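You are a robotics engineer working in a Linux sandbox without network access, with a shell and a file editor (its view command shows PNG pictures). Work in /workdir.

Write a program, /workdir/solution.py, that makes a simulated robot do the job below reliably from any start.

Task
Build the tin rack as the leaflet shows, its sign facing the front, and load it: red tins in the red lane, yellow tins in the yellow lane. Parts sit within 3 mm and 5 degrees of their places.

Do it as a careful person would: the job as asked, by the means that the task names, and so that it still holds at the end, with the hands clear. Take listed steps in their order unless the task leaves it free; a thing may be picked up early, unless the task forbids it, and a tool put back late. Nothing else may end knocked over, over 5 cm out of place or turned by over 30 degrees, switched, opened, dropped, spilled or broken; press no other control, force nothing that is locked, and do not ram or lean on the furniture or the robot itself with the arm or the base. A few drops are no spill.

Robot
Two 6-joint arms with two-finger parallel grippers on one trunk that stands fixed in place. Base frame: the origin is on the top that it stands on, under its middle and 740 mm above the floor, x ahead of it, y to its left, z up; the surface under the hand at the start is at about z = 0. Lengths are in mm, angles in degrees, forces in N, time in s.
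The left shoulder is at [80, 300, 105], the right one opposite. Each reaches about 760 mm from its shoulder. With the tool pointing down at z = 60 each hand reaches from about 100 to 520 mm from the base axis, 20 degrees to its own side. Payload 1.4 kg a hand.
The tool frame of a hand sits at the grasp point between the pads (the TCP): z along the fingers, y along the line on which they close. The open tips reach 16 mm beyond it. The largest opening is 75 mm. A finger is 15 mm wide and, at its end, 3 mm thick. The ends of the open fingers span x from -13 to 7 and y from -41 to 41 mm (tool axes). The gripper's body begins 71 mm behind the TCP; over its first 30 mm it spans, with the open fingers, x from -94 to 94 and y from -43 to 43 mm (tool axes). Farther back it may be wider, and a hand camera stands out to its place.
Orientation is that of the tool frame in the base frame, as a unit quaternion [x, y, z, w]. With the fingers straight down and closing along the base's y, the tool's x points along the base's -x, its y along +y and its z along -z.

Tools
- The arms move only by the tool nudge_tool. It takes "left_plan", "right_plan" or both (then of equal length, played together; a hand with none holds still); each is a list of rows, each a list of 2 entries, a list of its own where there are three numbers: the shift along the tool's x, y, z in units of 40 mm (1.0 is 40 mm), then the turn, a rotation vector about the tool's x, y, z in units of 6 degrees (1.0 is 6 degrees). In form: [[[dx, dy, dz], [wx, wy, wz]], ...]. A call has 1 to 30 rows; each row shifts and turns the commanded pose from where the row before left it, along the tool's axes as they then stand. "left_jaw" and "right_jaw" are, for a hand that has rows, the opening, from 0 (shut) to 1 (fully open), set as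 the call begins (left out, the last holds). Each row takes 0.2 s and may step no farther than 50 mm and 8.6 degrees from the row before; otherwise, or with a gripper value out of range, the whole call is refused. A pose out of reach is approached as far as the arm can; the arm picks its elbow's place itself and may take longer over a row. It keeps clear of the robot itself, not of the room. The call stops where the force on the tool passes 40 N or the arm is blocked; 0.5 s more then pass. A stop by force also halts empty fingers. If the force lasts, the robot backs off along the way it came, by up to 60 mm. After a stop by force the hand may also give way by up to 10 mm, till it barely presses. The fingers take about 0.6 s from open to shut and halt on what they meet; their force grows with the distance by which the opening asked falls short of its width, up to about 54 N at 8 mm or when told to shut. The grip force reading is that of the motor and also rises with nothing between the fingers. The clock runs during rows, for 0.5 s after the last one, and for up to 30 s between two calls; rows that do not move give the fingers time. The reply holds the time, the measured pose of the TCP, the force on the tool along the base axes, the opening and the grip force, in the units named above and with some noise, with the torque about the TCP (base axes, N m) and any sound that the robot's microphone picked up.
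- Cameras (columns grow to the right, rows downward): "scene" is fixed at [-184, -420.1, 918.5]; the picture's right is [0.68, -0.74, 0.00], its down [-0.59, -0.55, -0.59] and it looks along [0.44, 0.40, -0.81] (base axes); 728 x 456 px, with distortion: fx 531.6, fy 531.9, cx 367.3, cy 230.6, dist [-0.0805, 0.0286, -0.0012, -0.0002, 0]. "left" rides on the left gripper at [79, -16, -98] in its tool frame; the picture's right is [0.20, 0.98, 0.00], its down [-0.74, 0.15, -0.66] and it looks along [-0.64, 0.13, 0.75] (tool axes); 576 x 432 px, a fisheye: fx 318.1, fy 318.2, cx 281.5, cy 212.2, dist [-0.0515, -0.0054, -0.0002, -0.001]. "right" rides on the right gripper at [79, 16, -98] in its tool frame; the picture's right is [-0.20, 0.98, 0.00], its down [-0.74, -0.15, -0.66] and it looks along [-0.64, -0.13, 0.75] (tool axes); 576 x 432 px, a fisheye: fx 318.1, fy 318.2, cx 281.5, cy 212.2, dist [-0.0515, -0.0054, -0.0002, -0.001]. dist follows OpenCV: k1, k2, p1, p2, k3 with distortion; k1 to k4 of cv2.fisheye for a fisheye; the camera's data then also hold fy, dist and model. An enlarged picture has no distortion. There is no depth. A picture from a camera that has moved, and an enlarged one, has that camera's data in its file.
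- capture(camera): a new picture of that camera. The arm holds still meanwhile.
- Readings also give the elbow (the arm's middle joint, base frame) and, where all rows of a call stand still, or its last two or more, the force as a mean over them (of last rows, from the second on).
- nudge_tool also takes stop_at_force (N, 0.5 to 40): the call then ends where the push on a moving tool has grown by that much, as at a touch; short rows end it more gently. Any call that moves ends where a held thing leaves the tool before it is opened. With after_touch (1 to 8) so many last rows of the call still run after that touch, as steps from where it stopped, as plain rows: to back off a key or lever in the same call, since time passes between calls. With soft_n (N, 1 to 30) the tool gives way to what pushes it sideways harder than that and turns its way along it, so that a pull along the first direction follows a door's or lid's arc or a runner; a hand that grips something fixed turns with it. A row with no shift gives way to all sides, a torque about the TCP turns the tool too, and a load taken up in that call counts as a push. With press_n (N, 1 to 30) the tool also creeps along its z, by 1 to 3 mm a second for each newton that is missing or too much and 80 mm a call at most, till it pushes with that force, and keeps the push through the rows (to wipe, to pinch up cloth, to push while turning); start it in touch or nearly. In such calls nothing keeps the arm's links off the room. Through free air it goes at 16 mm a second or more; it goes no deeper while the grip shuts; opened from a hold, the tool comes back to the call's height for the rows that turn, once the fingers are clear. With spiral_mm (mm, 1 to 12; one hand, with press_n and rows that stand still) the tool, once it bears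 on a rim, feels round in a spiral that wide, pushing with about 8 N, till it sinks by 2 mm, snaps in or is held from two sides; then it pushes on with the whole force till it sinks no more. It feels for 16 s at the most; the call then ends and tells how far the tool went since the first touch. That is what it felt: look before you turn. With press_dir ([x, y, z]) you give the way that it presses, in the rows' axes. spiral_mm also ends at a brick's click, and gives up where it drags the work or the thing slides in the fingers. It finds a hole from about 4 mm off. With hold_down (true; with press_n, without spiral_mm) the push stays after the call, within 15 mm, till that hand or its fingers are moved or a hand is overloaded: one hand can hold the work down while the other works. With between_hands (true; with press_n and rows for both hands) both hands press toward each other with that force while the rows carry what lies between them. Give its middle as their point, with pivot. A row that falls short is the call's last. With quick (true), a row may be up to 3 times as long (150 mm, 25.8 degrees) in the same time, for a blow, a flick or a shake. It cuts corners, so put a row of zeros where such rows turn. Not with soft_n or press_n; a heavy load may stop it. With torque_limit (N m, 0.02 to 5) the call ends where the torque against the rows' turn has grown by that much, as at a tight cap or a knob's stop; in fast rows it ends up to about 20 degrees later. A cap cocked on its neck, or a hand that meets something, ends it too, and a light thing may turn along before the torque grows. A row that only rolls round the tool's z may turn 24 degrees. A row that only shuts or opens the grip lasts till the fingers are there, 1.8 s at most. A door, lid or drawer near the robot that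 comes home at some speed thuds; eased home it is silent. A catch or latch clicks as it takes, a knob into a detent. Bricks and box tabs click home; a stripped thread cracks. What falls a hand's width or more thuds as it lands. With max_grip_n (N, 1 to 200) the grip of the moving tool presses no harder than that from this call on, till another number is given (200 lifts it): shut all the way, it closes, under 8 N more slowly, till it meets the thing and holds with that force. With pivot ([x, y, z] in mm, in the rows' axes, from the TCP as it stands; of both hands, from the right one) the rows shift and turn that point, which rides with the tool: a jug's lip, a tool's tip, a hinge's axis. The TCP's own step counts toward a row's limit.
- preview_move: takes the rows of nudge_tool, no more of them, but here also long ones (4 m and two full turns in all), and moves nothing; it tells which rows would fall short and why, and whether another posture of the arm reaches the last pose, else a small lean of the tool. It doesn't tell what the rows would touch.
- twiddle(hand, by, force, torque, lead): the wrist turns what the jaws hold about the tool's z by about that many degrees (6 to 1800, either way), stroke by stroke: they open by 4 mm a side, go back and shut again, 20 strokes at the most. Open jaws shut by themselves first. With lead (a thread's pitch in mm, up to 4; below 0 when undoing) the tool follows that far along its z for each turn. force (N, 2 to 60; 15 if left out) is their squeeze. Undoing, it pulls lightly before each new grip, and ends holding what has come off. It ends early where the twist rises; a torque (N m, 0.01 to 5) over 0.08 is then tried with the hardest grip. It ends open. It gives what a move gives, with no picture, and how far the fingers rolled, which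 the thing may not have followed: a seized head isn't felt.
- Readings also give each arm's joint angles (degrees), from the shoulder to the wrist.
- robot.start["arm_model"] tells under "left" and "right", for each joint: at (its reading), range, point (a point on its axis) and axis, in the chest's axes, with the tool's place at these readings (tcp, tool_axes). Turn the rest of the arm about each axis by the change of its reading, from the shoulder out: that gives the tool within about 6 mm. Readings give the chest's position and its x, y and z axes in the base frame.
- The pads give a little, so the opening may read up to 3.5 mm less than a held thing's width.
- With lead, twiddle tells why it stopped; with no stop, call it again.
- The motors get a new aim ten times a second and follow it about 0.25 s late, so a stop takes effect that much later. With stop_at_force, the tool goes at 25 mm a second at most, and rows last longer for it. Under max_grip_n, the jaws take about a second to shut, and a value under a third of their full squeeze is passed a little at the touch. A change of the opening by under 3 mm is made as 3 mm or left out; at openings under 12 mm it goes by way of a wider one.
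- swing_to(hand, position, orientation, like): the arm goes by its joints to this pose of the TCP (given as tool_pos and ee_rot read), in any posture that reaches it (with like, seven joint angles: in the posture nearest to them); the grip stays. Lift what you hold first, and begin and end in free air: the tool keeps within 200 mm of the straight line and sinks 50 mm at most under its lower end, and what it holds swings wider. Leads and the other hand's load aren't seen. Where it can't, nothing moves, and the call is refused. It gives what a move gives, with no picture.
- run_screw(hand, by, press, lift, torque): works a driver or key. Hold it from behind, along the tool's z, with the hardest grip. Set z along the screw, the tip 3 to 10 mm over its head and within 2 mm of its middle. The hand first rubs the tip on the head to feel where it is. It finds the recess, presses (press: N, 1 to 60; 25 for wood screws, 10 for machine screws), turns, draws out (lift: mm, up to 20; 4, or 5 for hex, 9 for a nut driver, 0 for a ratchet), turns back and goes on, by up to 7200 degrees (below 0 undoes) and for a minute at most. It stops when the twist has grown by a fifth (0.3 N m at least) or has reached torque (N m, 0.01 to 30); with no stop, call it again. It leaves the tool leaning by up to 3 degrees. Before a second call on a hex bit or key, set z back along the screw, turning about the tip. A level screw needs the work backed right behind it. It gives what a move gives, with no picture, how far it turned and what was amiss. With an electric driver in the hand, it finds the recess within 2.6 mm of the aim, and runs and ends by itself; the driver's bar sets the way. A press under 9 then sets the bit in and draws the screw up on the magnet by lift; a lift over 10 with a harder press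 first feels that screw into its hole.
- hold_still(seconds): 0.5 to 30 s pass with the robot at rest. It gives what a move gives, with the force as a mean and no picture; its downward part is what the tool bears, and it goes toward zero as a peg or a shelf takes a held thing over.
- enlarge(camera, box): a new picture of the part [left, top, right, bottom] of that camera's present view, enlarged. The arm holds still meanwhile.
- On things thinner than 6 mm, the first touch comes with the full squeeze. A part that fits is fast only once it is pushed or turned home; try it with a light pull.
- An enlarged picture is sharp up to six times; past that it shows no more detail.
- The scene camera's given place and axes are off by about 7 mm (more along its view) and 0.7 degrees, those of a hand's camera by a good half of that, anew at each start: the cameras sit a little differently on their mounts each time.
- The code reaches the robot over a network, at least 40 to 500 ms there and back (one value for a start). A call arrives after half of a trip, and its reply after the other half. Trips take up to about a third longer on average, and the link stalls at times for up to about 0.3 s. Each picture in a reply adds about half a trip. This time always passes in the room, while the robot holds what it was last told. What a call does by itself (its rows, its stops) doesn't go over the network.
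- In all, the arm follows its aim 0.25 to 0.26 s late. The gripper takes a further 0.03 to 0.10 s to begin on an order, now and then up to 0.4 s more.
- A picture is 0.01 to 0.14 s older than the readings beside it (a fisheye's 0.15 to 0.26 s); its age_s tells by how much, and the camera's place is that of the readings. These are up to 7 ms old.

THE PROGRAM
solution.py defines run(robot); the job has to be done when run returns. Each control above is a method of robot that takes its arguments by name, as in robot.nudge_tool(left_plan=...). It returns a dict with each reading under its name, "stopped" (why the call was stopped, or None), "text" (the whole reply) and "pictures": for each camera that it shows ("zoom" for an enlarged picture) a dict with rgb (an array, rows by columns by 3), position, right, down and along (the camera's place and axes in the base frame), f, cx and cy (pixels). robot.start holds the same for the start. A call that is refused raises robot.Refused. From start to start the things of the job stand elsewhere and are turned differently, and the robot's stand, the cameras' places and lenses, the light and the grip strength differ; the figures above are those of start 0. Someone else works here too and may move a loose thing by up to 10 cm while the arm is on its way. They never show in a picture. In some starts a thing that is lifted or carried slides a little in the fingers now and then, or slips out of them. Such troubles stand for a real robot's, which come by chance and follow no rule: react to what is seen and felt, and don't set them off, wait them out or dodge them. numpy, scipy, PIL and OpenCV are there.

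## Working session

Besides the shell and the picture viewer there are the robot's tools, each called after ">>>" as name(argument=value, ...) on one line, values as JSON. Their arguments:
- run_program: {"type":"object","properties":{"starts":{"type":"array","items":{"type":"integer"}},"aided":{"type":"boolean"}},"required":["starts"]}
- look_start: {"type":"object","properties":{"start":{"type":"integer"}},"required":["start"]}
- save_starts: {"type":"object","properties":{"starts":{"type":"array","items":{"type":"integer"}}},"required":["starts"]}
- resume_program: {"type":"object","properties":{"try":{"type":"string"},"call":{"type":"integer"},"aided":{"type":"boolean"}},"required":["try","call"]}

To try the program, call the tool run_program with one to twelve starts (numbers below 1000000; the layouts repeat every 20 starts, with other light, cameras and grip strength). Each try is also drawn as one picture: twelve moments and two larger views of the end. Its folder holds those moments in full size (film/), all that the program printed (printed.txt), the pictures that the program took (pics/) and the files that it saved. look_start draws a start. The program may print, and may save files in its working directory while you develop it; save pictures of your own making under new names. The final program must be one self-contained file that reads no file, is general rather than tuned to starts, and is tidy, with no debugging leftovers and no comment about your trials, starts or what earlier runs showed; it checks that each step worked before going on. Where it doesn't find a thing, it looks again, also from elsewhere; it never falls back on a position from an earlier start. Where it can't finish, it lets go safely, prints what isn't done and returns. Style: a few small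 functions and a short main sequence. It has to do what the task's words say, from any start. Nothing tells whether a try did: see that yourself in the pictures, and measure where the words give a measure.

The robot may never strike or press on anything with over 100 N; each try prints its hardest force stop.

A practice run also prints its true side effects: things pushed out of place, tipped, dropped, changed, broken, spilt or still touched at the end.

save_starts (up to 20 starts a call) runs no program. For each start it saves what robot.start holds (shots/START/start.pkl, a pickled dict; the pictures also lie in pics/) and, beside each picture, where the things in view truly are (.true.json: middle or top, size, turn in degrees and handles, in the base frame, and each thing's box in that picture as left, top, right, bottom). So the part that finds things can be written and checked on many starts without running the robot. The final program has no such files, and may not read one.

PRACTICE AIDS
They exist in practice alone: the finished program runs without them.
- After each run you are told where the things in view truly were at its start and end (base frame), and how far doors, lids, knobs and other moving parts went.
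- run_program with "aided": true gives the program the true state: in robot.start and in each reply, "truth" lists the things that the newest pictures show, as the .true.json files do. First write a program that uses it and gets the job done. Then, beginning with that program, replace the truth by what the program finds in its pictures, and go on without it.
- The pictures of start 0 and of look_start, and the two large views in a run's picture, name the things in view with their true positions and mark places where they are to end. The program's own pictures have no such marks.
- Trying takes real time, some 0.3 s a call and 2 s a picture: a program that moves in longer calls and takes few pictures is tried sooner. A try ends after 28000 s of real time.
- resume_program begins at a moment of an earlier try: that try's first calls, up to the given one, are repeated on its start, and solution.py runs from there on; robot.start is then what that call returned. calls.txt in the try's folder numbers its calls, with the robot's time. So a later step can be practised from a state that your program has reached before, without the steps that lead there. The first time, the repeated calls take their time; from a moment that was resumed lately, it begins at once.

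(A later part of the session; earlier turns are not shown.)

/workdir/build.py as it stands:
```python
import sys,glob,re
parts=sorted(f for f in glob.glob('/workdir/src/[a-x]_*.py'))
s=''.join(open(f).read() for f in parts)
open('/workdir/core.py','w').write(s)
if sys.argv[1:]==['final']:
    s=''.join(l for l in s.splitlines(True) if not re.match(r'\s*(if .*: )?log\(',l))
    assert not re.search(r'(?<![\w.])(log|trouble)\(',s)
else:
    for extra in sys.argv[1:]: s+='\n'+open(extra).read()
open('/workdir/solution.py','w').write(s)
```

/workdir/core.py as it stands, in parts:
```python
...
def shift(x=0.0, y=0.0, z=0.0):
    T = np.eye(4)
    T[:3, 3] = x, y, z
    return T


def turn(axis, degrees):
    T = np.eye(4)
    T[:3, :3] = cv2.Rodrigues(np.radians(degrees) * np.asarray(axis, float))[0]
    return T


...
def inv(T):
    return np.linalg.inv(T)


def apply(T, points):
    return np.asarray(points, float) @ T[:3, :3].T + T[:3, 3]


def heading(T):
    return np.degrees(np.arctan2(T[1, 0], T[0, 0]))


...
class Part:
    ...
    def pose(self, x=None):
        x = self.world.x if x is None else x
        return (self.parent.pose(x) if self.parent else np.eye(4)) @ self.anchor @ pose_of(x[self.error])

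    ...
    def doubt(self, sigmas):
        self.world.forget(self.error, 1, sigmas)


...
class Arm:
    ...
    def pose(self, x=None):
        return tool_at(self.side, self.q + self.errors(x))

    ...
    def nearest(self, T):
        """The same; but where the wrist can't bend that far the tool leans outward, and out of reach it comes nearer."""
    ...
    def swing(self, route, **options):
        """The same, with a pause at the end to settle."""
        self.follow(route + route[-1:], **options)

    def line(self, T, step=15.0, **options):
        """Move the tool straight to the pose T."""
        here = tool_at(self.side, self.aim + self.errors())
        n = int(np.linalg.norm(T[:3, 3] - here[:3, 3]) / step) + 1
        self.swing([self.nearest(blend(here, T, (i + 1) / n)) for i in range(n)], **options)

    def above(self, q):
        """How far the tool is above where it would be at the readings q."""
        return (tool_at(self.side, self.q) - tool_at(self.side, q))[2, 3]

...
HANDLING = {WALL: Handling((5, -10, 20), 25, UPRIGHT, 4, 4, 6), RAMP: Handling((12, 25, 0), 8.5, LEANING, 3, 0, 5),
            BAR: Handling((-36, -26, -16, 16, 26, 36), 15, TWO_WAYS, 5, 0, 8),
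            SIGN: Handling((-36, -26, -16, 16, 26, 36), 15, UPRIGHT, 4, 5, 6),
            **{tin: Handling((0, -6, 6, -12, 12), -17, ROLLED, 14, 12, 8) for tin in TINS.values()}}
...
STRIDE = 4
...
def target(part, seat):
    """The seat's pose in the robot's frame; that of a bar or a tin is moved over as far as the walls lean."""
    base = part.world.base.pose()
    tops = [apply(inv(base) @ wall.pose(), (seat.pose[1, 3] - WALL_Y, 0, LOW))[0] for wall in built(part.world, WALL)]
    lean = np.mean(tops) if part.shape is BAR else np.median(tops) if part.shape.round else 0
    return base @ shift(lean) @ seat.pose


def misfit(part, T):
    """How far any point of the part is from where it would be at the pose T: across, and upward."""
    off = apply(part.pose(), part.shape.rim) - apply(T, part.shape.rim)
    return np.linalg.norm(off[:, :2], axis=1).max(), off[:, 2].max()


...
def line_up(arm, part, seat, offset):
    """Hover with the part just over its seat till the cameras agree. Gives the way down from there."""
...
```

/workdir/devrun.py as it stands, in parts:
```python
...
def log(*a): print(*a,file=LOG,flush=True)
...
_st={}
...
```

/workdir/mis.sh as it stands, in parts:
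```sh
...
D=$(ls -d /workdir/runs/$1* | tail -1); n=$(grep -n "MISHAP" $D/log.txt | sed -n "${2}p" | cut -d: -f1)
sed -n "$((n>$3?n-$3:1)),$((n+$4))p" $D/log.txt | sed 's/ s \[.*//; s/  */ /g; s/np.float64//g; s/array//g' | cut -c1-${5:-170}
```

```bash
cd /workdir && for r in 041_start90 041_start74; do D=runs/$r; a=$(grep -n "== checkpoint 4 " $D/log.txt | cut -d: -f1); sed -n "$a,$((a+120))p" $D/log.txt | grep -v "^  o" | sed 's/  */ /g; s/np.float64//g; s/array//g' | cut -c1-150 | head -75; echo; done
```

```text
== checkpoint 4 call 186 real 479 {'nudg': 179, 'prev': 27, 'capt': 91, 'enla': 39}
home? True [ 67.34 495.85 -3.6 0.08 -0.05 -6.35] 512.0 -3.6
grip wall 1.0 [ 5. 0. 41.97] [ 0.17 0. -0.98] [0. 1. 0.] [80. 9.5 13. 0. 0. 90. ] left
watch 2.48 [ -5.23 -21.47 104.64 81.95 37.97 67.6 ]
#188 277s r 11 {'right_jaw': 1.0} p [ 269.7 -248.4 211. ] f [ 0. 2. -2.] q [ -5 -21 104 82 52 -67] g 74.9 
#190 281s l 15 {'left_jaw': 0.4} p [341.9 428.7 112.9] f [3. 1. 1.] q [-25 5 101 61 82 -25] g 28.1 
#192 283s l 5 p [349.1 429.3 78.7] f [-0. 0. 1.] q [-25 7 107 53 83 -25] g 28.1 
#194 285s l 3 p [352.5 426.6 54.3] f [-1. 0. 2.] q [-24 9 110 48 83 -24] g 28.1 
#195 286s l 3 {'left_jaw': 0.0} p [352.8 427.8 54. ] f [0. 0. 1.] q [-24 9 110 48 83 -24] g 5.2 
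#196 287s l 3 p [351.6 429.2 73.2] f [ 1. -1. -2.] q [-24 8 106 53 83 -24] g 5.2 
rise [-1.21 1.3 19.18]
#197 289s l 4 p [351.8 429. 100. ] f [-0. -1. -2.] q [-24 8 101 59 83 -24] g 5.2 
#199 294s l 22 p [340.2 -85.7 102.9] f [-3. 5. -2.] q [52 45 47 77 98 58] g 5.2 
#202 297s l 5 p [342.5 -89. 77.7] f [-1. 2. -2.] q [53 46 50 73 98 58] g 5.2 
hover 2.17 [ 0.06 0.49 -0.28 0.5 -0.05 -0.05]
#203 298s l 5 p [343.9 -91.5 77.4] f [ 3. -4. -0.] q [52 46 50 73 98 58] g 5.2 
hover 2.52 [ 0.13 1.03 -1.12 0.47 -0.43 -0.24]
#204 300s l 5 p [343.6 -89.6 79. ] f [ 2. -2. -0.] q [52 46 51 73 99 58] g 5.2 
hover 1.35 [ 0.05 0.09 0.17 -0.09 0.16 0.13]
#205 302s l 5 p [343.4 -89.8 81.1] f [ 2. -2. -1.] q [53 45 51 73 99 58] g 5.2 
hover 0.84 [ 0.01 -0.03 -0.1 0.13 0.18 0.04]
change 1.13
#208 304s l 5 p [343.2 -89.9 81.9] f [ 4. -3. 0.] q [52 45 50 73 98 58] g 5.2 
hover 0.87 [ 0.16 0.11 -0.23 0.21 -0.26 0.01]
#209 306s l 5 p [342.5 -91.2 81.3] f [ 3. -4. 0.] q [53 45 50 73 98 58] g 5.2 
hover 1.17 [-0.08 0.14 -0.14 -0.02 -0.05 -0.02]
#210 308s l 5 p [342.6 -89.8 80.7] f [ 3. -4. 0.] q [53 46 50 74 99 58] g 5.2 
hover 1.21 [ 0. 0.22 -0.19 0.3 0.07 0.26]
#211 309s l 5 p [342.7 -90.7 81.7] f [ 3. -4. -0.] q [53 45 50 73 99 58] g 5.2 
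hover 0.53 [-0.07 0.34 -0.61 0.44 0.09 0.09]
entry (0, 0) [ 5.12 -0.34 11.93 0.16 -4. 0.02] lean 0.0
#212 311s l 5 p [342.9 -90.7 70.7] f [ 1. -1. -0.] q [53 44 54 70 99 58] g 5.2 
#213 312s l 5 p [335. -92.4 72.2] f [ 3. -3. 1.] q [54 43 56 69 99 59] g 5.2 
lag 2.5 2.5 1.1
#214 314s l 2 p [334.8 -92.1 69.6] f [1. 1. 1.] q [54 43 57 68 99 59] g 5.2 
#215 315s l 5 p [335.8 -92.6 69.7] f [-2. 4. -2.] q [52 45 54 70 95 58] g 5.2 
lag 6.2 6.2 -1.0
#216 316s l 2 p [336.2 -92.5 69.2] f [-3. 4. -2.] q [52 45 54 71 95 58] g 5.2 
lag 5.7 8.5 -1.1
#217 317s l 2 p [336.1 -92.5 68.4] f [-2. 4. -2.] q [52 46 53 71 95 58] g 5.2 
lag 4.9 10.5 -1.0
#218 318s l 2 p [335.9 -92.7 68. ] f [-3. 5. -1.] q [52 46 53 71 95 58] g 5.2 
lag 4.5 12.9 -0.1
felt [-4.88 -2.63 7.05 -1.01 -0.36 -0.36] 7.8
#219 320s l 6 p [344.5 -88.5 82.4] f [ 3. -3. 1.] q [52 45 51 73 98 58] g 5.2 
hover 0.84 [ 0.01 0.04 -0.44 0.29 -0. 0.09]
#220 322s l 5 p [343.9 -88.9 81.1] f [ 4. -3. 0.] q [52 45 52 72 98 57] g 5.2 
hover 1.52 [-0.07 -0.37 0.6 -0.61 -0.07 -0.31]
#221 324s l 5 p [344. -88.6 80.9] f [ 3. -3. -1.] q [52 45 51 73 99 58] g 5.2 
hover 0.59 [-0.11 -0.05 0.05 -0.07 0.17 0.07]
change 0.5
entry (1.5, 1.2) [ 6.99 1.58 11.85 0.11 -4.08 -0.05] lean -0.0
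#224 326s l 5 p [344.6 -89.5 67.8] f [ 3. -4. 1.] q [52 45 55 69 99 58] g 5.2 
#225 328s l 5 p [335.7 -90.8 68.6] f [ 3. -3. 2.] q [53 43 58 68 99 59] g 5.2 
#226 329s l 5 p [338.9 -89.1 67.4] f [-3. 3. -1.] q [52 45 55 70 95 58] g 5.2 
lag 4.8 4.8 -0.5
#227 330s l 2 p [338.8 -90. 66.8] f [-4. 5. -0.] q [52 46 54 71 95 58] g 5.2 
lag 4.2 7.0 0.4
#228 332s l 2 p [339.3 -89.8 66.5] f [-2. 4. -0.] q [52 46 54 71 95 58] g 5.2 
lag 3.9 9.5 0.3
#229 332s l 2 p [339.3 -90. 65.7] f [-0. 3. 1.] q [52 46 53 71 95 58] g 5.2 
lag 3.1 11.5 1.3
felt [-0.87 -0.04 5.04 -0.49 -0.61 -0.1 ] 6.2
#230 334s l 6 p [341. -91.2 78.6] f [ 3. -4. 0.] q [53 45 51 72 99 58] g 5.2 
hover 0.85 [-0.01 -0.23 0.86 -0.74 -0.08 -0.11]
#231 336s l 5 p [342.2 -90.6 80.6] f [ 2. -3. 0.] q [53 46 50 73 98 58] g 5.2 
hover 1.26 [ 0.13 0.05 -0.09 0.04 -0.01 0.09]
#232 338s l 5 p [341.4 -89.6 79.2] f [1. 0. 0.] q [53 46 50 74 99 58] g 5.2 
hover 2.01 [ 0.07 0.24 -0.15 0.37 0.15 0.05]
#233 339s l 5 p [341.9 -91.7 81. ] f [ 2. -5. 0.] q [53 45 51 73 98 58] g 5.2 
hover 1.25 [ 0.03 -0.02 -0.03 -0.21 -0.06 -0.17]
change 0.73
entry (-1.5, -1.2) [ 4.3 -1.38 11.56 -0.09 -3.97 -0.15] lean -0.0
#236 342s l 5 p [339.2 -91.1 70.6] f [ 2. -3. -0.] q [53 45 54 70 98 58] g 5.2 
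#237 343s l 5 p [334.8 -92.1 71.3] f [ 2. -2. -0.] q [ 54 43 56 69 100 59] g 5.2 

== checkpoint 4 call 274 real 603 {'nudg': 270, 'prev': 32, 'capt': 129, 'enla': 52}
home? True [-12.42 482.58 -3.39 0.12 -0.02 -9.85] 500.7 -3.9
grip wall 1.0 [ 5. 0. 42.46] [ 0.42 0. -0.91] [0. 1. 0.] [80. 9.5 13. 0. 0. 90. ] left
watch 4.42 [ 3.49 -33.52 114.15 73.46 34.18 83.79]
#276 412s r 5 {'right_jaw': 1.0} p [ 261.8 -230.7 212.3] f [0. 2. 1.] q [ 3 -34 114 73 56 -84] g 75.0 
#278 416s l 16 {'left_jaw': 0.4} p [316.4 389.8 120.1] f [1. 1. 2.] q [-21 -16 121 48 80 -27] g 28.2 
#280 418s l 5 p [327.6 389.8 76.4] f [-1. 1. 1.] q [-20 -12 128 38 82 -26] g 28.2 
#282 420s l 3 p [336. 388.1 56.8] f [0. 0. 2.] q [-19 -9 130 33 82 -25] g 28.2 
#283 422s l 3 {'left_jaw': 0.0} p [336.1 387.7 57.3] f [-1. -0. -0.] q [-19 -9 130 33 82 -25] g 5.2 
#284 423s l 3 p [337.6 387.4 80.5] f [ 0. 0. -2.] q [-18 -10 125 39 82 -26] g 5.2 
rise [ 1.36 -0.25 22.7 ]
#285 425s l 4 p [337. 387.5 108.1] f [-1. -1. -2.] q [-18 -11 120 46 82 -26] g 5.2 
#287 430s l 22 p [ 368.4 -115.1 101.2] f [-3. 4. -2.] q [ 58 48 44 69 117 56] g 5.2 
#290 433s l 5 p [ 377.9 -113.7 82.8] f [ 2. -3. 1.] q [ 57 49 46 67 117 56] g 5.2 
hover 3.54 [ 0.29 1.59 -1.87 1.27 -0.16 0.14]
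#291 435s l 5 p [ 377.4 -113.5 88.1] f [ 2. -3. -0.] q [ 57 48 46 67 117 56] g 5.2 
hover 1.96 [ 0.23 0.43 -0.83 0.58 -0.09 -0.12]
#292 437s l 5 p [ 374.5 -113.9 85.6] f [ 2. -4. -0.] q [ 58 47 48 65 117 56] g 5.2 
hover 1.7 [-0.14 -0.51 1.47 -0.88 0.16 0.18]
#293 438s l 5 p [ 375.4 -114.1 86. ] f [ 3. -4. 1.] q [ 58 48 47 66 117 55] g 5.2 
hover 1.27 [-0.01 0.08 0.27 -0.15 -0.08 -0.24]
change 1.96
#296 441s l 5 p [ 376. -114.2 91. ] f [ 1. -1. -1.] q [ 57 48 47 66 117 55] g 5.2 
hover 1.16 [ 0.11 -0.04 -0.35 0.28 -0.03 -0.14]
#297 443s l 5 p [ 376. -115.8 91.8] f [-1. 2. -1.] q [ 58 48 46 67 117 56] g 5.2 
hover 1.75 [-0.01 0.32 -1.14 0.62 0.05 0.05]
#298 445s l 5 p [ 375.1 -115.2 88.4] f [ 3. -4. 0.] q [ 58 48 47 66 117 56] g 5.2 
hover 0.98 [-0.09 0.35 -0.49 0.38 0.2 0.34]
entry (0, 0) [ 5.2 -0.44 11.49 0.11 -4.07 0.25] lean 0.0
#299 446s l 5 p [ 375. -115.6 77.7] f [ 2. -4. 1.] q [ 58 47 51 63 117 55] g 5.2 
#300 448s l 5 p [ 367.5 -115.8 77.6] f [ 4. -4. 2.] q [ 58 45 54 61 118 57] g 5.2 
#301 450s l 5 p [ 367.3 -117.5 75.8] f [-3. 3. -1.] q [ 57 47 50 64 114 56] g 5.2 
lag 5.8 5.8 -1.8
#302 451s l 2 p [ 367.4 -117.7 75.3] f [-3. 4. 0.] q [ 57 48 49 65 113 56] g 5.2 
lag 5.3 8.3 -0.4
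#303 452s l 2 p [ 367.4 -117.8 75.3] f [ 1. -2. 2.] q [ 57 48 49 65 113 56] g 5.2 
lag 5.3 11.3 2.0
felt [-5.52 -3.74 9.23 -1.25 -0.57 -0.43] 10.4
#304 454s l 6 p [ 375.4 -113.5 86.3] f [ 1. -1. -0.] q [ 57 47 49 65 117 55] g 5.2 
hover 1.84 [-0.09 -0.47 0.95 -0.72 -0.23 -0.24]
#305 456s l 5 p [ 376.9 -112.7 85.5] f [ 3. -4. -0.] q [ 57 48 47 66 117 55] g 5.2 
hover 0.79 [ 0.09 0.37 -0.46 0.34 -0.19 -0.18]
change 2.24
#308 459s l 5 p [ 377.5 -113.1 89.1] f [ 1. -3. -0.] q [ 57 47 48 66 117 56] g 5.2 
hover 1.25 [ 0.05 -0.24 0.44 -0.42 0.2 0.1 ]
#309 461s l 5 p [ 376.4 -112.7 84.4] f [ 3. -5. -1.] q [ 57 47 48 65 117 55] g 5.2 
hover 1.88 [ 0.09 -0.05 1.01 -0.7 -0.22 -0.11]
#310 462s l 5 p [ 376.4 -113.9 94.8] f [ 3. -3. 0.] q [ 57 47 46 67 117 56] g 5.2 
hover 2.27 [-0.09 0.03 -1.34 1.06 0.18 0.24]
#311 464s l 5 p [ 376.7 -114. 90. ] f [ 2. -3. 1.] q [ 57 47 48 66 117 55] g 5.2 
hover 1.23 [-0.03 -0.17 0.1 -0.25 -0.01 -0.28]
entry (1.5, 1.2) [ 7.15 0.28 13.61 -0.22 -4.2 -0.27] lean 0.0
#312 466s l 5 p [ 375.8 -113.7 82.2] f [ 2. -4. 2.] q [ 57 46 51 63 117 55] g 5.2 
lag 5.3 5.3 0.8
#313 467s l 2 p [ 375.4 -114.2 81.6] f [ 0. -0. 3.] q [ 58 46 51 63 117 55] g 5.2 
lag 4.7 7.8 2.1
#314 468s l 2 p [ 375.3 -114.2 81.2] f [-2. 4. 2.] q [ 58 47 51 63 117 55] g 5.2 
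lag 4.3 10.4 0.6
#315 469s l 2 p [ 375.6 -114.1 80.8] f [ 1. -2. 6.] q [ 57 47 51 63 117 55] g 5.2 
lag 3.9 13.1 5.0
felt [ 5.95 0.48 12.71 -0.22 -4.22 -0.38] 20.4
#316 471s l 5 p [ 373.6 -115.9 87. ] f [ 2. -4. 0.] q [ 58 48 47 67 117 56] g 5.2 
hover 0.66 [ 0.06 0.38 -0.57 0.46 -0.12 0.31]
#317 473s l 5 p [ 374.1 -114.7 87.7] f [ 2. -4. -1.] q [ 58 48 47 66 117 56] g 5.2 
hover 1.7 [ 0.1 0. 0. 0.09 0.04 -0.28]
#318 474s l 5 p [ 372.6 -115.8 85.3] f [ 1. -2. 0.] q [ 58 48 48 66 117 56] g 5.2 
hover 1.26 [-0.13 -0.05 0.64 -0.38 0.16 0.07]
#319 476s l 5 p [ 373.5 -115.2 86.5] f [ 2. -3. 0.] q [ 58 47 48 65 117 56] g 5.2 
hover 1.18 [ 0.07 -0.54 1.28 -0.96 -0.12 -0.29]
change 1.71
#322 479s l 5 p [ 373.8 -116.2 89.5] f [ 2. -3. 0.] q [ 58 48 47 66 117 56] g 5.2 
hover 0.26 [ 0.01 0.31 -0.66 0.5 -0.06 0.01]
entry (-1.5, -1.2) [ 3.72 -1.32 12.19 0.1 -3.88 0. ] lean 0.0
#323 481s l 5 p [ 373.4 -118.2 82.7] f [ 3. -6. 3.] q [ 58 47 50 64 117 56] g 5.2 
lag 5.4 5.4 2.3
```

```bash
cd /workdir && cp -r src src_v7 && cat > exp_wall.py <<'E'
VARIANTS={
 'A': lambda e,d: [(-5.5*e,d+6,4*e),(-5.5*e,2,4*e),(5.5*e,2,4*e),(5.5*e,2,0),(0,2,0),(0,-1.5,0)],
 'B': lambda e,d: [(-5.5*e,d+6,3*e),(-5.5*e,1,3*e),(4*e,0,3*e),(4*e,-1.5,0),(0,-1.5,0)],
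 'C': lambda e,d: [(-5.5*e,d+6,4*e),(-5.5*e,1,4*e),(3*e,0,4*e),(3*e,-1.5,2*e),(3*e,-1.5,0),(0,-1.5,0)],
 'D': lambda e,d: [(-2.5*e,d+6,2*e),(-2.5*e,2,2*e),(2*e,0,2*e),(0,-1.5,0)],
}
_v=['A']
_way_down=way_down
def way_down(arm, part, seat, offset=(0, 0), clearance=6):
    how, rim, T = HANDLING[part.shape], part.shape.rim, target(part, seat) @ shift(*offset)
    corner = shift(*T[:3, 3]) @ turn(Z, heading(T)) @ shift(*rim[np.argmax(rim @ (seat.end, 0, -10))] * (1, 0, 1))
    tool = inv(corner) @ T @ inv(part.pose()) @ arm.pose()
    stages = np.array(VARIANTS[_v[0][0]](seat.end,seat.depth),float); stages[0,1]=seat.depth+clearance
    way = [stages[0]]
    for stage in stages[1:]:
        way += list(np.linspace(way[-1], stage, STRIDE * int(abs(stage - way[-1]).max() / 14.4 + 0.99) + 1)[1:])
    return [arm.nearest(corner @ shift(along, 0, height) @ turn(Y, tilt) @ tool) for along, height, tilt in way]
def ends(part,seat):
    M=inv(target(part,seat))@part.pose()
    return np.r_[apply(M,(85*seat.end,0,0))-(85*seat.end,0,0),apply(M,(-85*seat.end,0,0))[1:]].round(1)
def lower2(arm, way, part, seat, trail=2.0):
    free = arm.upthrust
    for i in range(1, len(way), STRIDE):
        stage, urge = way[i:i + STRIDE], np.zeros(6)
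        arm.swing(stage, touching=True)
        log('  stage',i//4,ends(part,seat))
        while arm.above(stage[-1]) > trail:
            if arm.above(arm.aim) > 11 or arm.upthrust > free + 6:
                return
            urge[1] += 0.35
            arm.swing([stage[-1] + urge], touching=True)
            log('   urged',i//4,ends(part,seat))
def insert(arm, part, seat):
    cfg=_st['cfg']
    for rep in range(cfg['reps']):
        for v in cfg['variants']:
            _v[0]=v; s=seat._replace(end=-seat.end) if v[1:]=='-' else seat
            way = line_up(arm, part, s, (0,0))
            log('TRY',v,s.end,ends(part,s))
            lower2(arm, way, part, s)
            arm.world.base.doubt((0.5, 0.5, 0, 0, 0, 0.2))
            log('RESULT',v,round(misfit(part, target(part, s))[1], 1),ends(part,s))
            print(v,round(misfit(part, target(part, s))[1], 1),end='; ')
            arm.line(shift(z=20)@arm.pose(),5,touching=True)
        print()
    raise KeyboardInterrupt
E
python3 build.py devrun.py exp_wall.py && echo "{'resume':('041_start90',4),'until':5,'reps':5,'variants':['A','B','C','D','A-','B-']}" > cfg.txt; ls runs/041_start90/ck_4_*; head -3 runs/041_start90/calls.txt; sed -n 184,188p runs/041_start90/calls.txt | cut -c1-150
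```

```text
runs/041_start90/ck_4_186.pkl
1 1.5 s nudge_tool
2 2.5 s nudge_tool
3 3.8 s nudge_tool
184 273.0 s nudge_tool
185 273.1 s enlarge
186 273.4 s capture
187 274.3 s preview_move
188 277.1 s nudge_tool
```

>>> resume_program(try="041_start90", call=186)

```text
start 90: the program ran to its end; ended at 928 s after 470 calls; force stops 0; side effects: rack wall0 is still touched; picture: runs/042_start90/film.png
truly, at the start (base frame, mm): tin rack base middle [323.0, 0.0, 11.0], turned -83.0 degrees; lane wall middle [342.0, 420.0, 51.0], turned -89.0 degrees; lane wall middle [343.0, 374.0, 51.0], turned -89.0 degrees; lane wall middle [344.0, 328.0, 51.0], turned -89.0 degrees; cross bar middle [344.0, 282.0, 27.0], turned 1.0 degrees; cross bar middle [345.0, 236.0, 27.0], turned 1.0 degrees; lane ramp middle [314.0, -375.0, 25.0], turned -95.0 degrees; lane ramp middle [346.0, -490.0, 22.0], turned 172.0 degrees; tomato paste tin middle [241.0, -187.0, 36.0], turned -100.0 degrees; tomato paste tin middle [329.0, -194.0, 36.0], turned -100.0 degrees; tomato paste tin middle [416.0, -201.0, 36.0], turned -100.0 degrees; chilli paste tin middle [233.0, -287.0, 36.0], turned -100.0 degrees; chilli paste tin middle [321.0, -294.0, 36.0], turned -100.0 degrees; chilli paste tin middle [408.0, -301.0, 36.0], turned -101.0 degrees; rack sign middle [346.0, 190.0, 27.0], turned 1.0 degrees; plywood parts board middle [344.0, 305.0, 15.0], turned -89.0 degrees
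truly, at the end (base frame, mm): tin rack base middle [323.0, 0.0, 11.0], turned -83.0 degrees; lane wall middle [340.0, -79.0, 89.0], turned -83.0 degrees; lane wall middle [333.0, 2.0, 54.0], turned -83.0 degrees; lane wall middle [323.0, 81.0, 54.0], turned -83.0 degrees; cross bar middle [344.0, 282.0, 27.0], turned 1.0 degrees; cross bar middle [345.0, 236.0, 27.0], turned 1.0 degrees; lane ramp middle [324.0, 41.0, 31.0], turned -83.0 degrees; lane ramp middle [334.0, -39.0, 31.0], turned -83.0 degrees; tomato paste tin middle [241.0, -187.0, 36.0], turned -95.0 degrees; tomato paste tin middle [329.0, -194.0, 36.0], turned -99.0 degrees; tomato paste tin middle [416.0, -201.0, 36.0], turned -95.0 degrees; chilli paste tin middle [233.0, -287.0, 36.0], turned -96.0 degrees; chilli paste tin middle [321.0, -294.0, 36.0], turned -105.0 degrees; chilli paste tin middle [408.0, -301.0, 36.0], turned -109.0 degrees; rack sign middle [346.0, 190.0, 27.0], turned 1.0 degrees; tin board middle [320.0, -307.0, 9.0], turned -95.0 degrees
A 0.4; B 0.7; C 2.8; D 2.1; A- 17.8; B- 14.1; 
A 8.3; B 1.1; C -0.8; D 0.4; A- 18.3; B- 11.7; 
A 20.0; B -0.4; C 18.8; D -1.0; A- 17.8; B- 14.5; 
A 8.0; B 1.0; C 0.9; D -1.2; A- 18.3; B- 14.0; 
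A 18.6; B -0.0; C 19.2; D 13.6; A- 17.3; B- 13.6; 
STOPPED at step 4
```

```bash
cd /workdir && grep -E "^(TRY|RESULT|  stage|   urged)" runs/042_start90/log.txt | sed 's/  */ /g' | awk '/^TRY/{printf "\n%s",$0; next} /urged/{u++; last=$0; next} {if(u){printf " {%d%s}",u,substr(last,9); u=0}; if($1=="RESULT") printf " => %s",$3; else printf " |%s",substr($0,9)}' | cut -c1-330
```

```text
TRY A -1 [ 6. -0.2 12.5 -0.3 24.8] | [ 5.8 -0.2 0.5 -0.7 12.7] | [-1. -0.1 1.1 -0.4 14.5] | [-0.3 -0.2 3.9 0.2 7.6] {3 [-1.4 -0.2 -1.2 -0. 0.8]} | [ 1.7 -0.4 5.6 -0.3 7. ] {2 [1.4 0.2 2.1 0.4 3. ]} | [ 1.4 0.2 -1. 0.4 0.2] => 0.4
TRY B -1 [ 6.4 -2.9 21.3 -2. 31.8] | [ 5.2 0.3 -0.4 -0.5 8.7] | [-1.2 -0.5 -0. -1.3 10.2] | [-0.8 0.5 -1.2 0.4 1.7] | [ 0.5 1.1 -1.5 1. 0.4] => 0.7
TRY C -1 [ 5.5 -0. 14. 0.3 25.6] | [ 4.6 -0. 4. -0.2 16. ] {1 [ 4.8 0. 1.2 -0.8 13.2]} | [-1.1 -0.4 1.5 -1.2 14.1] {1 [-1.2 0.1 -0.3 -0.8 12.6]} | [ 0.1 0.5 2.3 -0.4 11.2] {3 [-0.1 1.1 -1.2 0.6 5.8]} | [ 0.1 0.6 3.6 -0.2 6.3] {3 [-0.2 0.6 0.8 0.6 2.6]} => 2.8
TRY D -1 [ 3.3 -2.2 19.7 -2. 27. ] | [ 1. 0.4 1.1 -0.3 7.2] | [-1.1 0.2 -0.8 -0.5 6. ] | [ 0.5 0.9 -0.5 1. 1.8] => 2.1
TRY A- 1 [-6.1 0.2 13.8 -0.1 25.9] | [-5.9 -0.5 5.4 0.2 16. ] {1 [-5.5 -0.6 3.9 0.2 14.5]} | [ 7.9 -3.4 10.5 -2.4 19.2] {3 [ 8. -2.7 7.4 -1.8 16.7]} => 17.8
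TRY B- 1 [-5.5 0.1 16.3 0.1 24.2] | [-5.6 -0.6 2.4 -0.3 10.4] | [ 4.9 -3. 7.8 -3.1 14.3] {3 [ 5.1 -2.8 6.6 -2.9 13.3]} => 14.1
TRY A -1 [ 6.1 -0.2 16. -0.3 28. ] | [ 4.5 0.3 1.9 -0.8 13.7] | [-1.2 -0.2 1.6 -0.4 16.1] | [-2.2 -0.6 5.9 -0.8 9.8] {3 [-2.2 -1. 6.2 -1.8 8. ]} => 8.3
TRY B -1 [ 5.3 0.7 14. 0.3 22.5] | [ 5.2 0.2 -0.1 -0.2 8.7] | [-1.1 -0.1 -0.7 -0.3 9.6] | [-0.4 1.1 1.7 0.3 4.9] {2 [-0.1 1.1 -1.8 0.6 0.9]} | [ 0.7 1.5 -0.5 1.4 1.8] {1 [ 0.7 1.4 -0.7 1. 0.9]} => 1.1
TRY C -1 [ 6.1 -0.2 14. 0.2 25.7] | [ 5.7 0.5 1.1 -0.6 12.9] | [-1.3 -0.3 0.5 -0.9 12.9] | [ 0.3 0.5 2.6 -0.4 12.1] {3 [-0.1 0.9 -2. 0.7 5.1]} | [0.1 0.7 2.6 0.2 5.7] {2 [ 0.1 1.3 -1.4 0.8 0.1]} | [0.6 1. 1.6 0.8 2.4] {3 [-0. 1.1 -0.8 0.4 -0.9]} => -0.8
TRY D -1 [ 2.4 -0.8 12.5 -1.6 18.9] | [ 2. -0.4 3.1 -1.2 9.9] | [-1.2 0.1 1. -1.1 8.3] | [0.7 1.2 3.2 0.7 5.1] {2 [ 0.6 1.4 -0.6 1. 0.3]} => 0.4
TRY A- 1 [-6.6 -0.5 14. -0.5 25.7] | [-6. -2. 7.5 -0.9 18.6] {3 [-4.9 -3.4 6.3 -2. 17.1]} => 18.3
TRY B- 1 [-6.6 -0.1 12.6 0.4 22.2] | [-5.2 -0. 3.3 0.5 10.7] | [ 7.2 -1.1 6.5 -0.8 12.7] {3 [ 7.3 -2.1 4.8 -1.8 11. ]} => 11.7
TRY A -1 [ 3.9 2.2 9.6 1.4 20.1] | [ 5.5 -2.1 6.6 -3.3 20.1] {3 [ 4.7 -2. 5.3 -3.2 18.4]} => 20.0
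TRY B -1 [ 4.9 0.2 14.6 0.5 23.1] | [ 4.5 0.5 1.9 -1. 10.5] | [-1.3 0.1 0.4 -1.1 10.4] | [-0.1 1.1 1.8 0.3 5.4] {4 [-1. 1.1 -2.6 0.7 -0.2]} | [ 0.3 1.3 -1.6 1.2 -0.5] => -0.4
TRY C -1 [ 6.1 -1.1 15.8 -0.6 28.2] | [ 4.9 -1.6 6.9 -1.8 19.2] {3 [ 4.4 -1.2 5.3 -1.8 17.4]} => 18.8
TRY D -1 [ 2.4 0.6 14.1 -0.3 19.1] | [ 2.4 -0.3 4.6 -1. 9.8] {1 [ 0.6 1. -0.7 -0. 4. ]} | [-1.3 -0.1 -0. 0.1 5.8] | [0.7 1.1 2.8 1.1 4.2] {2 [ 0.5 1.4 -1.7 1.4 -1.1]} => -1.0
TRY A- 1 [-5.9 0.1 12.9 0.6 25.5] | [-6.3 -0.1 1.9 0.8 14.3] | [ 5.9 -3.1 7.7 -2.5 17.8] {3 [ 6.6 -4.2 6.8 -3.6 16.6]} => 17.8
TRY B- 1 [-5.5 -1.5 17.3 -0.7 25.2] | [-5.9 -0.3 2.6 0.8 11.1] | [ 5.9 -1.4 7.1 -0.8 14.6] {2 [ 6.3 -2.3 6.5 -1.7 13.7]} => 14.5
TRY A -1 [ 5.6 0. 12.3 -0.2 24.8] | [ 4. 0.2 3.8 -0.4 16. ] | [-1.5 -0.1 2.9 -0.8 17.5] {1 [-1.4 -0.3 -1. -0.6 13.6]} | [-5. -1.6 7.4 -2.6 10.8] {3 [-5. -1.4 5.8 -2.3 7.8]} => 8.0
TRY B -1 [ 5.6 -0.5 17. -0.3 25.9] | [ 4. 0.3 -0.8 -0.1 7.6] | [-1.4 0. -0.7 -0.5 8.9] | [-0.6 1. -0.1 0.5 3.5] {1 [-0.9 1.3 -1.7 0.9 0.5]} | [ 0.2 1.5 -0.1 1.1 0.9] => 1.0
TRY C -1 [ 5.1 -0.7 15.2 -0.2 27.4] | [ 4.7 0.2 0.8 -0.6 12.6] | [-1. 0.4 0. -0.8 12.4] | [0.4 1.1 0.7 0.2 9.8] {1 [-0. 1.4 -0.6 0.5 7.2]} | [0. 1.3 1.2 0.8 4.4] {2 [-0. 1.1 -1.7 0.7 0.2]} | [0.4 1.7 1.1 1.2 1.9] {1 [1.7 1.3 0.1 0.9 0.8]} => 0.9
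TRY D -1 [ 3. -0.2 15.2 0.1 21. ] | [2.6 0.2 3. 0.5 8.9] | [-1.3 0.1 0.1 -0. 6.7] | [0.9 1.3 2.3 0.9 4.4] {2 [ 0.6 1.4 -2.2 1.5 -1.3]} => -1.2
TRY A- 1 [-6.1 0.2 9.2 0.5 21.7] | [-5.9 -0.3 1.6 -0.3 13.8] | [ 5.2 -2.4 8.3 -2.1 18.3] {3 [ 6.3 -2.6 6.9 -2.3 17.1]} => 18.3
TRY B- 1 [-6. -0.7 14.4 -0.2 22.6] | [-6. -0.2 1.4 0.3 9.9] | [ 6.7 -1.3 6.9 -0.9 13.5] {3 [ 6.8 -1.5 6.4 -1.5 13.2]} => 14.0
TRY A -1 [ 5.9 0.1 14.1 -0.1 26.2] | [ 5. -1.6 6.4 -2.4 18.8] {3 [ 4.4 -1.5 5.4 -2.1 17.2]} => 18.6
TRY B -1 [ 5.2 0.2 14.6 -0. 22.7] | [ 3.1 0.5 0.6 -0.2 8.2] | [-1.5 0.4 -0.6 -0.5 9.9] | [-0.7 0.8 -0.2 1. 3.6] {2 [-0.9 0.7 -1.6 0.7 0.8]} | [ 0.2 1.5 -0.2 1.4 1.5] {1 [-0.3 1.6 -1.6 1.3 -0.2]} => -0.0
TRY C -1 [ 6.4 -0.5 13.4 0.7 24.9] | [ 5.4 -1.8 6.7 -1.7 19.2] {3 [ 5. -1.1 5.2 -1.3 17.7]} => 19.2
TRY D -1 [ 3.8 -0.3 12.6 -0.7 19. ] | [ 3.1 -1.2 7.3 -2. 14.7] {3 [ 2.4 -1.1 5.7 -1.9 12.8]} => 13.6
TRY A- 1 [-5.8 0.2 15.7 1.1 27.3] | [-5.5 -2.1 7. -1.1 17.2] {3 [-5. -1.9 5.9 -0.5 16.1]} => 17.3
TRY B- 1 [-6.4 0.5 8.9 0.9 18. ] | [-5.6 -1.6 7.5 -0.7 15.6] {3 [-5.4 -1.5 5.7 -0.3 12.8]} => 13.6
```

```bash
cd /workdir && python3 - <<'E'
s=open('exp_wall.py').read()
s=s.replace(""" 'D':""",""" 'E': lambda e,d: [(-4*e,d+6,3*e),(-4*e,1,3*e),(1.5*e,-1,3*e),(1.5*e,-1.5,0),(0,-1.5,0)],
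 'F': lambda e,d: [(-1.5*e,d+6,2.5*e),(-1.5*e,0,2.5*e),(0,-1.5,0)],
 'D':""")
s=s.replace("s=seat._replace(end=-seat.end) if v[1:]=='-' else seat","s=seat._replace(end=-seat.end) if '-' in v else seat")
s=s.replace("line_up(arm, part, s, (0,0))","line_up(arm, part, s, (0,0.8*('i' in v)))")
open('exp_wall.py','w').write(s)
E
cat > st.sh <<'E'
grep -E "^(TRY|RESULT|  stage|   urged)" runs/$1/log.txt | sed 's/  */ /g' | awk '/^TRY/{printf "\n%s",$0; next} /urged/{u++; last=$0; next} {if(u){printf " {%d%s}",u,substr(last,9); u=0}; if($1=="RESULT") printf " => %s",$3; else printf " |%s",substr($0,9)}' | sed 's/TRY //; s/\[ /[/g' | cut -c1-300
E
python3 build.py devrun.py exp_wall.py && echo "{'resume':('041_start74',4),'until':5,'reps':5,'variants':['B','Bi','E','Ei','F','Fi','Ei-','Fi-']}" > cfg.txt; ls runs/041_start74/ck_4_* runs/041_start77/ck_4_* runs/041_start87/ck_4_*; grep -h "^seen" runs/041*/log.txt | head -0
```

```text
runs/041_start74/ck_4_274.pkl
runs/041_start77/ck_4_182.pkl
runs/041_start87/ck_4_270.pkl
```

>>> resume_program(try="041_start74", call=274)

```text
start 74: the program ran to its end; ended at 1326 s after 610 calls; force stops 0; side effects: rack wall0 is still touched; picture: runs/043_start74/film.png
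truly, at the start (base frame, mm): tin rack base middle [359.0, -20.0, 11.0], turned -87.0 degrees; lane wall middle [332.0, 381.0, 51.0], turned -97.0 degrees; lane wall middle [327.0, 335.0, 51.0], turned -97.0 degrees; lane wall middle [321.0, 289.0, 51.0], turned -97.0 degrees; cross bar middle [316.0, 244.0, 27.0], turned -7.0 degrees; cross bar middle [310.0, 198.0, 27.0], turned -7.0 degrees; lane ramp middle [605.0, -347.0, 16.0], turned 63.0 degrees; lane ramp middle [292.0, -474.0, 25.0], turned 84.0 degrees; tomato paste tin middle [230.0, -244.0, 36.0], turned -76.0 degrees; tomato paste tin middle [317.0, -233.0, 36.0], turned -76.0 degrees; tomato paste tin middle [404.0, -221.0, 36.0], turned -76.0 degrees; chilli paste tin middle [243.0, -344.0, 36.0], turned -76.0 degrees; chilli paste tin middle [330.0, -332.0, 36.0], turned -76.0 degrees; chilli paste tin middle [417.0, -320.0, 36.0], turned -76.0 degrees; rack sign middle [305.0, 152.0, 27.0], turned -7.0 degrees; plywood parts board middle [318.0, 266.0, 15.0], turned -97.0 degrees
truly, at the end (base frame, mm): tin rack base middle [359.0, -20.0, 11.0], turned -87.0 degrees; lane wall middle [362.0, -86.0, 98.0], turned -87.0 degrees; lane wall middle [368.0, -19.0, 54.0], turned -87.0 degrees; lane wall middle [364.0, 61.0, 54.0], turned -87.0 degrees; cross bar middle [316.0, 244.0, 27.0], turned -7.0 degrees; cross bar middle [310.0, 198.0, 27.0], turned -7.0 degrees; lane ramp middle [367.0, -60.0, 31.0], turned -87.0 degrees; lane ramp middle [363.0, 20.0, 31.0], turned -87.0 degrees; tomato paste tin middle [230.0, -244.0, 36.0], turned -82.0 degrees; tomato paste tin middle [317.0, -233.0, 36.0], turned -84.0 degrees; tomato paste tin middle [404.0, -221.0, 36.0], turned -83.0 degrees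; chilli paste tin middle [243.0, -344.0, 36.0], turned -83.0 degrees; chilli paste tin middle [330.0, -332.0, 36.0], turned -86.0 degrees; chilli paste tin middle [417.0, -320.0, 36.0], turned -87.0 degrees; rack sign middle [305.0, 152.0, 27.0], turned -7.0 degrees; tin rack leaflet middle [605.0, -30.0, 133.0], turned -90.0 degrees
B 4.2; Bi 0.5; E 2.7; Ei 17.1; F 0.4; Fi 8.7; Ei- 0.6; Fi- -0.4; 
B 1.6; Bi 7.8; E 9.7; Ei -0.5; F 9.7; Fi -1.1; Ei- 1.5; Fi- 15.3; 
B 18.2; Bi 15.4; E -0.5; Ei 1.7; F 1.5; Fi 9.3; Ei- 14.1; Fi- 10.9; 
B 0.8; Bi 3.8; E 10.9; Ei 8.2; F 9.7; Fi 8.9; Ei- 14.4; Fi- 10.7; 
B 15.4; Bi 1.4; E 13.4; Ei 1.3; F 10.0; Fi 10.7; Ei- 15.2; Fi- 0.3; 
STOPPED at step 4
```

```bash
cd /workdir; bash st.sh 043_start74
```

```text
B -1 [4.9 -0.3 17.3 0.3 25.9] | [6. -1.3 1.9 -1.4 11.7] | [-1.2 -2.1 1.7 -1.4 12.3] | [-0.4 -1.3 3. -1.1 7.2] {2 [-0.6 -1.5 0.5 -1.3 3.3]} | [0.6 -0.2 1.1 -0.3 3.9] => 4.2
Bi -1 [5.9 1.5 15.4 1.5 23.2] | [5. 0.3 1.7 -0.6 11.1] | [-1.3 -1.3 0.8 -0.5 11.6] | [-0.3 -0.2 3.4 -0.5 7.3] {2 [-0.6 -0.3 0.9 -0.6 3.5]} | [0.5 0.2 3.4 -0.2 6.2] {2 [-0.1 0.3 -0.3 0.2 0.4]} => 0.5
E -1 [3. 0.2 13.8 -0.6 22.6] | [3.8 -0.4 3.8 -1. 12.9] | [1.2 -1. 1.3 -0.1 11.3] | [0.3 0.6 4.7 0. 6.5] {2 [0.5 0.8 0.9 0.3 2. ]} | [0.6 0.7 1.9 0.3 2.7] {1 [0.8 0.6 1.8 0.5 2.6]} => 2.7
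Ei -1 [3.7 0.8 14.9 0.9 23.4] | [2.7 -0. 6.9 -0.3 17.3] {3 [3.5 0.8 4.3 0.5 15.8]} => 17.1
F -1 [1.7 0.4 14.8 0.6 22.3] | [0.8 0.2 0.4 -0.1 8. ] | [0.4 0.9 2.2 0.5 4.8] {2 [0.2 0.8 -0.9 0.7 0.2]} => 0.4
Fi -1 [1.1 1.5 13.8 0.9 21.2] | [0.8 0.2 -0.2 -0.4 8. ] | [0.3 -0.1 6.1 -1.4 8.5] {1 [0.3 -0.2 6. -1.5 8.4]} => 8.7
Ei- 1 [-4.1 1.4 13.2 0.7 21.8] | [-5. 0.2 1.8 -0. 10.3] {1 [-4.9 -0.7 -1.2 0. 7.1]} | [-1.6 1.2 3.4 1.8 12.7] {2 [-1.5 1.2 -0.6 1.7 9.1]} | [-1. -0.5 0.4 -0.7 0.5] | [-1.2 -0.7 0.4 -0.6 0.5] => 0.6
Fi- 1 [-1.1 0.5 15.8 0.7 22.5] | [-1.2 -0.1 0.5 0.2 7.2] | [-0.3 0.1 0.5 -0.6 0.6] {1 [-0.3 0.3 -0.6 -0.2 -0.4]} => -0.4
B -1 [6.1 -0.3 15.3 -0.3 24.5] | [3.9 -0.2 2.6 -1.2 11.8] | [-1.6 -0.8 1.1 -0.4 11.2] | [-0.8 0. 3. -0.3 6.5] {2 [-0.8 0.2 -0.9 -0.1 1.3]} | [0.1 0.8 1.4 0.5 3.1] {1 [0. 1.2 0. 0.7 1.4]} => 1.6
Bi -1 [5. 0.9 14.1 0.7 22.9] | [5.4 -0.3 4.8 -1.3 14. ] {1 [5.1 0. 1.4 -1. 10.3]} | [-1.8 -0.9 2.7 -0.8 12.8] {1 [-1.7 -1.2 -0.1 -1. 10. ]} | [-0.6 -0. 4. -0.5 8. ] {2 [-0.4 0.1 4. -0.3 7.3]} => 7.8
E -1 [4.3 0.3 13.9 0.2 22.7] | [2.7 -0.2 3.5 -0.9 12.5] {1 [2.7 0.3 0.9 -1.7 9.9]} | [-0.6 -0.4 0.4 -0.6 9.6] | [0.6 -1.1 7. -2.6 10.3] {1 [0.3 -1.4 7.2 -2.6 9.4]} => 9.7
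Ei -1 [4.2 1.3 14.3 0.5 22.9] | [3.9 0.1 -0.3 -0.8 8.7] | [1.5 -0.4 0.1 -0.2 9.8] {1 [0.9 -0.6 -0.8 -0.5 8.9]} | [-0.2 0.9 -0.3 0.6 1.6] {1 [-0.5 0.7 -1.1 0.4 0.1]} | [0.2 1. -1.1 0.7 -0.5] => -0.5
F -1 [1.7 -0.6 13.7 0. 20.7] | [0.3 -0.5 0.5 -0.5 8. ] | [0.6 -0.9 7. -2.1 9.7] {1 [0.5 -1. 6.6 -2.5 9.3]} => 9.7
Fi -1 [1.5 1. 13.7 1. 20.6] | [0.8 0. -0.2 0.1 6.8] | [0.9 1.4 2.5 1. 4. ] {2 [0.1 1.1 -1.7 0.9 -1.2]} => -1.1
Ei- 1 [-5.4 5.1 18.7 4.9 25.7] | [-3.8 2. 8. 2.4 14.8] {3 [-2.6 0.5 -0. 1.4 6.8]} | [-1.2 1.4 0.6 1.9 7.4] | [-0. 0. 1.3 0. 1.7] | [-0.8 -0.4 1.1 -0.3 1.5] => 1.5
Fi- 1 [-4. 5.6 13.3 5.7 20.1] | [-0.4 1.5 12.4 2.3 16.8] {1 [0.1 2.1 12.1 2.7 15. ]} => 15.3
B -1 [4.5 0.5 13. 0.1 21.7] | [5.3 -2. 7.8 -2.8 17.9] {2 [5.3 -2.3 6.5 -2.7 16.9]} => 18.2
Bi -1 [5.1 1.1 13.5 0.9 22.7] | [5.7 -0.2 7.2 -0.3 17.4] {3 [6.1 -0.5 4. -1.4 14.2]} => 15.4
E -1 [4.2 -1.6 15.7 -1.6 24.6] | [4.4 0.3 1.2 -0.1 9.8] | [0.2 -0.3 0.7 0.3 10.1] | [0.3 1. 3.6 0.6 5.5] {1 [0. 0.9 0.7 0.5 2.3]} | [0.4 1.3 3.3 0.9 4.6] {3 [0.4 0.9 -0.9 0.5 -0.6]} => -0.5
Ei -1 [3.8 -0.2 17.1 0.2 26.5] | [4.4 0.3 1.2 -0.3 11. ] | [-0.3 -0.5 1.3 -0.6 11.5] {1 [-0.2 -0.8 -0.3 -0.9 9.9]} | [0.9 0.9 4.8 0.1 8. ] {3 [0.1 0.8 0.5 -0.1 1.8]} | [0.9 1.4 2.4 0.8 3.7] {1 [1.1 1. 0.2 0.4 1.5]} => 1.7
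F -1 [2.3 -0.3 9.9 0.8 16. ] | [0.6 -0. 1.4 -0.5 9.3] | [0.9 1. 3.7 0.2 7.3] {3 [0.6 1.2 -0.6 0.3 1.3]} => 1.5
Fi -1 [2.3 -0.2 17. 0.5 25. ] | [1.9 -0.5 1.6 -0.8 9.6] | [1.8 -1.1 6.8 -2. 9.3] {1 [1.6 -1.3 6.8 -2.2 9. ]} => 9.3
Ei- 1 [-8.4 8.2 14.4 8.1 23.2] | [-4.1 3.7 8.2 4.6 13.5] => 14.1
Fi- 1 [-6.7 8.5 16. 8.5 23.7] | [-1.2 3.4 8. 4.9 10.7] {1 [-0.4 3.7 8.3 5.2 10.6]} => 10.9
B -1 [6.2 -0.1 15.2 0.1 24.2] | [5.2 -0.3 1.2 -0.6 10.3] | [-0.9 -1.2 1.6 -0. 13. ] {1 [-1.6 -1. 0.4 -0.2 11.4]} | [-0.6 -0.4 0.9 0. 4.5] {2 [-0.8 -0.5 -0.1 -0.2 2.8]} | [0.3 0.4 1.3 0.7 3.4] {1 [-0.3 0.4 -0. 0.4 0.7]} => 0.8
Bi -1 [5.2 1.2 16.5 0.9 25.2] | [5.6 0.4 0.8 -0.5 10.3] | [-1.2 -0.8 1.2 -0.1 12.3] | [-0.5 -0. 0.2 0.3 3.8] | [1. 0.6 0.9 0.8 3.5] => 3.8
E -1 [4.6 -0.1 13.7 0.4 22.5] | [3.8 -0.8 3.2 -0.8 12.1] | [-1.2 -0.8 1.2 -0.8 10.5] | [-0.5 -1.3 8.1 -2.9 10.6] {1 [-0.4 -1.5 8. -3.1 10.5]} => 10.9
Ei -1 [4.6 0.3 15.7 0. 25.1] | [4.3 -0.3 3.5 -0.7 13.2] | [-1.5 -0.8 1.3 -0.4 10.8] | [-1.4 -0.8 6.9 -1.7 9. ] {2 [-1.6 -1.5 7.1 -2.1 8. ]} => 8.2
F -1 [2.4 0.5 13.3 0.5 21. ] | [0.3 -0.6 0.4 -0.9 8.2] | [0.9 -0.9 7. -2.4 9.7] {1 [0.8 -0.9 7. -2.4 9.3]} => 9.7
Fi -1 [1.7 1.6 13.6 1.3 20.7] | [1.4 0.4 0. -0. 7.7] | [1.5 -0.6 6.7 -1.4 8.8] {1 [1.6 -0.6 6.6 -1.8 8.6]} => 8.9
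Ei- 1 [-8.1 7.4 16.3 7.5 24.5] | [-5.4 4.9 8. 5.7 15.2] {3 [-4.6 4.9 7.2 5.5 13.7]} => 14.4
Fi- 1 [-7.5 10.3 14.2 10.4 22.3] | [-3.8 4.4 6.1 5.2 11.7] {3 [-2.6 4.7 5.8 5.7 10.2]} => 10.7
B -1 [3.6 2.9 14.4 2.4 24.5] | [4.1 1.3 6.7 0.5 16.2] {3 [4.2 1.2 4.9 0.1 14.4]} => 15.4
Bi -1 [4.5 2.7 14.6 2.5 23.7] | [4.9 0.4 1.3 -0.5 10.5] | [-1.2 -1. 1.5 -0. 11.8] | [-1. -0.5 0.4 -0.2 2.7] | [-0.1 -0.1 0.1 0.1 1.3] => 1.4
E -1 [4.1 1.3 14.2 0.8 23.7] | [3.2 1.9 7.8 1.4 17.4] {3 [3.8 1.6 3.2 0.5 12.8]} | [1.5 1.4 4.6 1.9 14.7] {3 [1.4 0.8 1.7 1.8 12.1]} => 13.4
Ei -1 [4.3 0.7 14.3 0.8 22.8] | [2.2 0.5 0.5 -0.3 9.4] | [-1.6 -0.1 0.5 0.1 9.8] {1 [-1.6 -0.5 -0.6 -0.2 9. ]} | [-0.6 0.5 3.2 0.2 5.8] {1 [-0.1 1.1 -1. 0.9 0.8]} | [-0.4 0.5 2.5 -0. 4.1] {1 [-0.3 0.7 -0.4 0.2 1.1]} => 1.3
F -1 [1.6 0. 13.2 0.7 19.6] | [0.2 -0.7 1.9 -1.1 10.2] | [-0. -0.5 7. -2.3 9.9] {1 [-0.1 -0.6 7.2 -2.4 9.7]} => 10.0
Fi -1 [1.9 1.2 13.8 0.7 21.7] | [1.9 -0.1 1.9 -0.6 10.3] {1 [1.3 -0.1 -0.5 -0.9 7.6]} | [1.3 -1.6 7.1 -2.5 10.3] => 10.7
Ei- 1 [-5.3 5.2 9.1 5. 18.7] | [-4.2 4. 8.8 4.4 16. ] {2 [-3.5 4.4 7.7 4.6 14.4]} => 15.2
Fi- 1 [-5.4 6.8 11.6 6.7 19.4] | [-1.1 -0.7 0. 0.6 6.9] | [-0.3 0.3 0.3 -0.1 0.2] => 0.3
```

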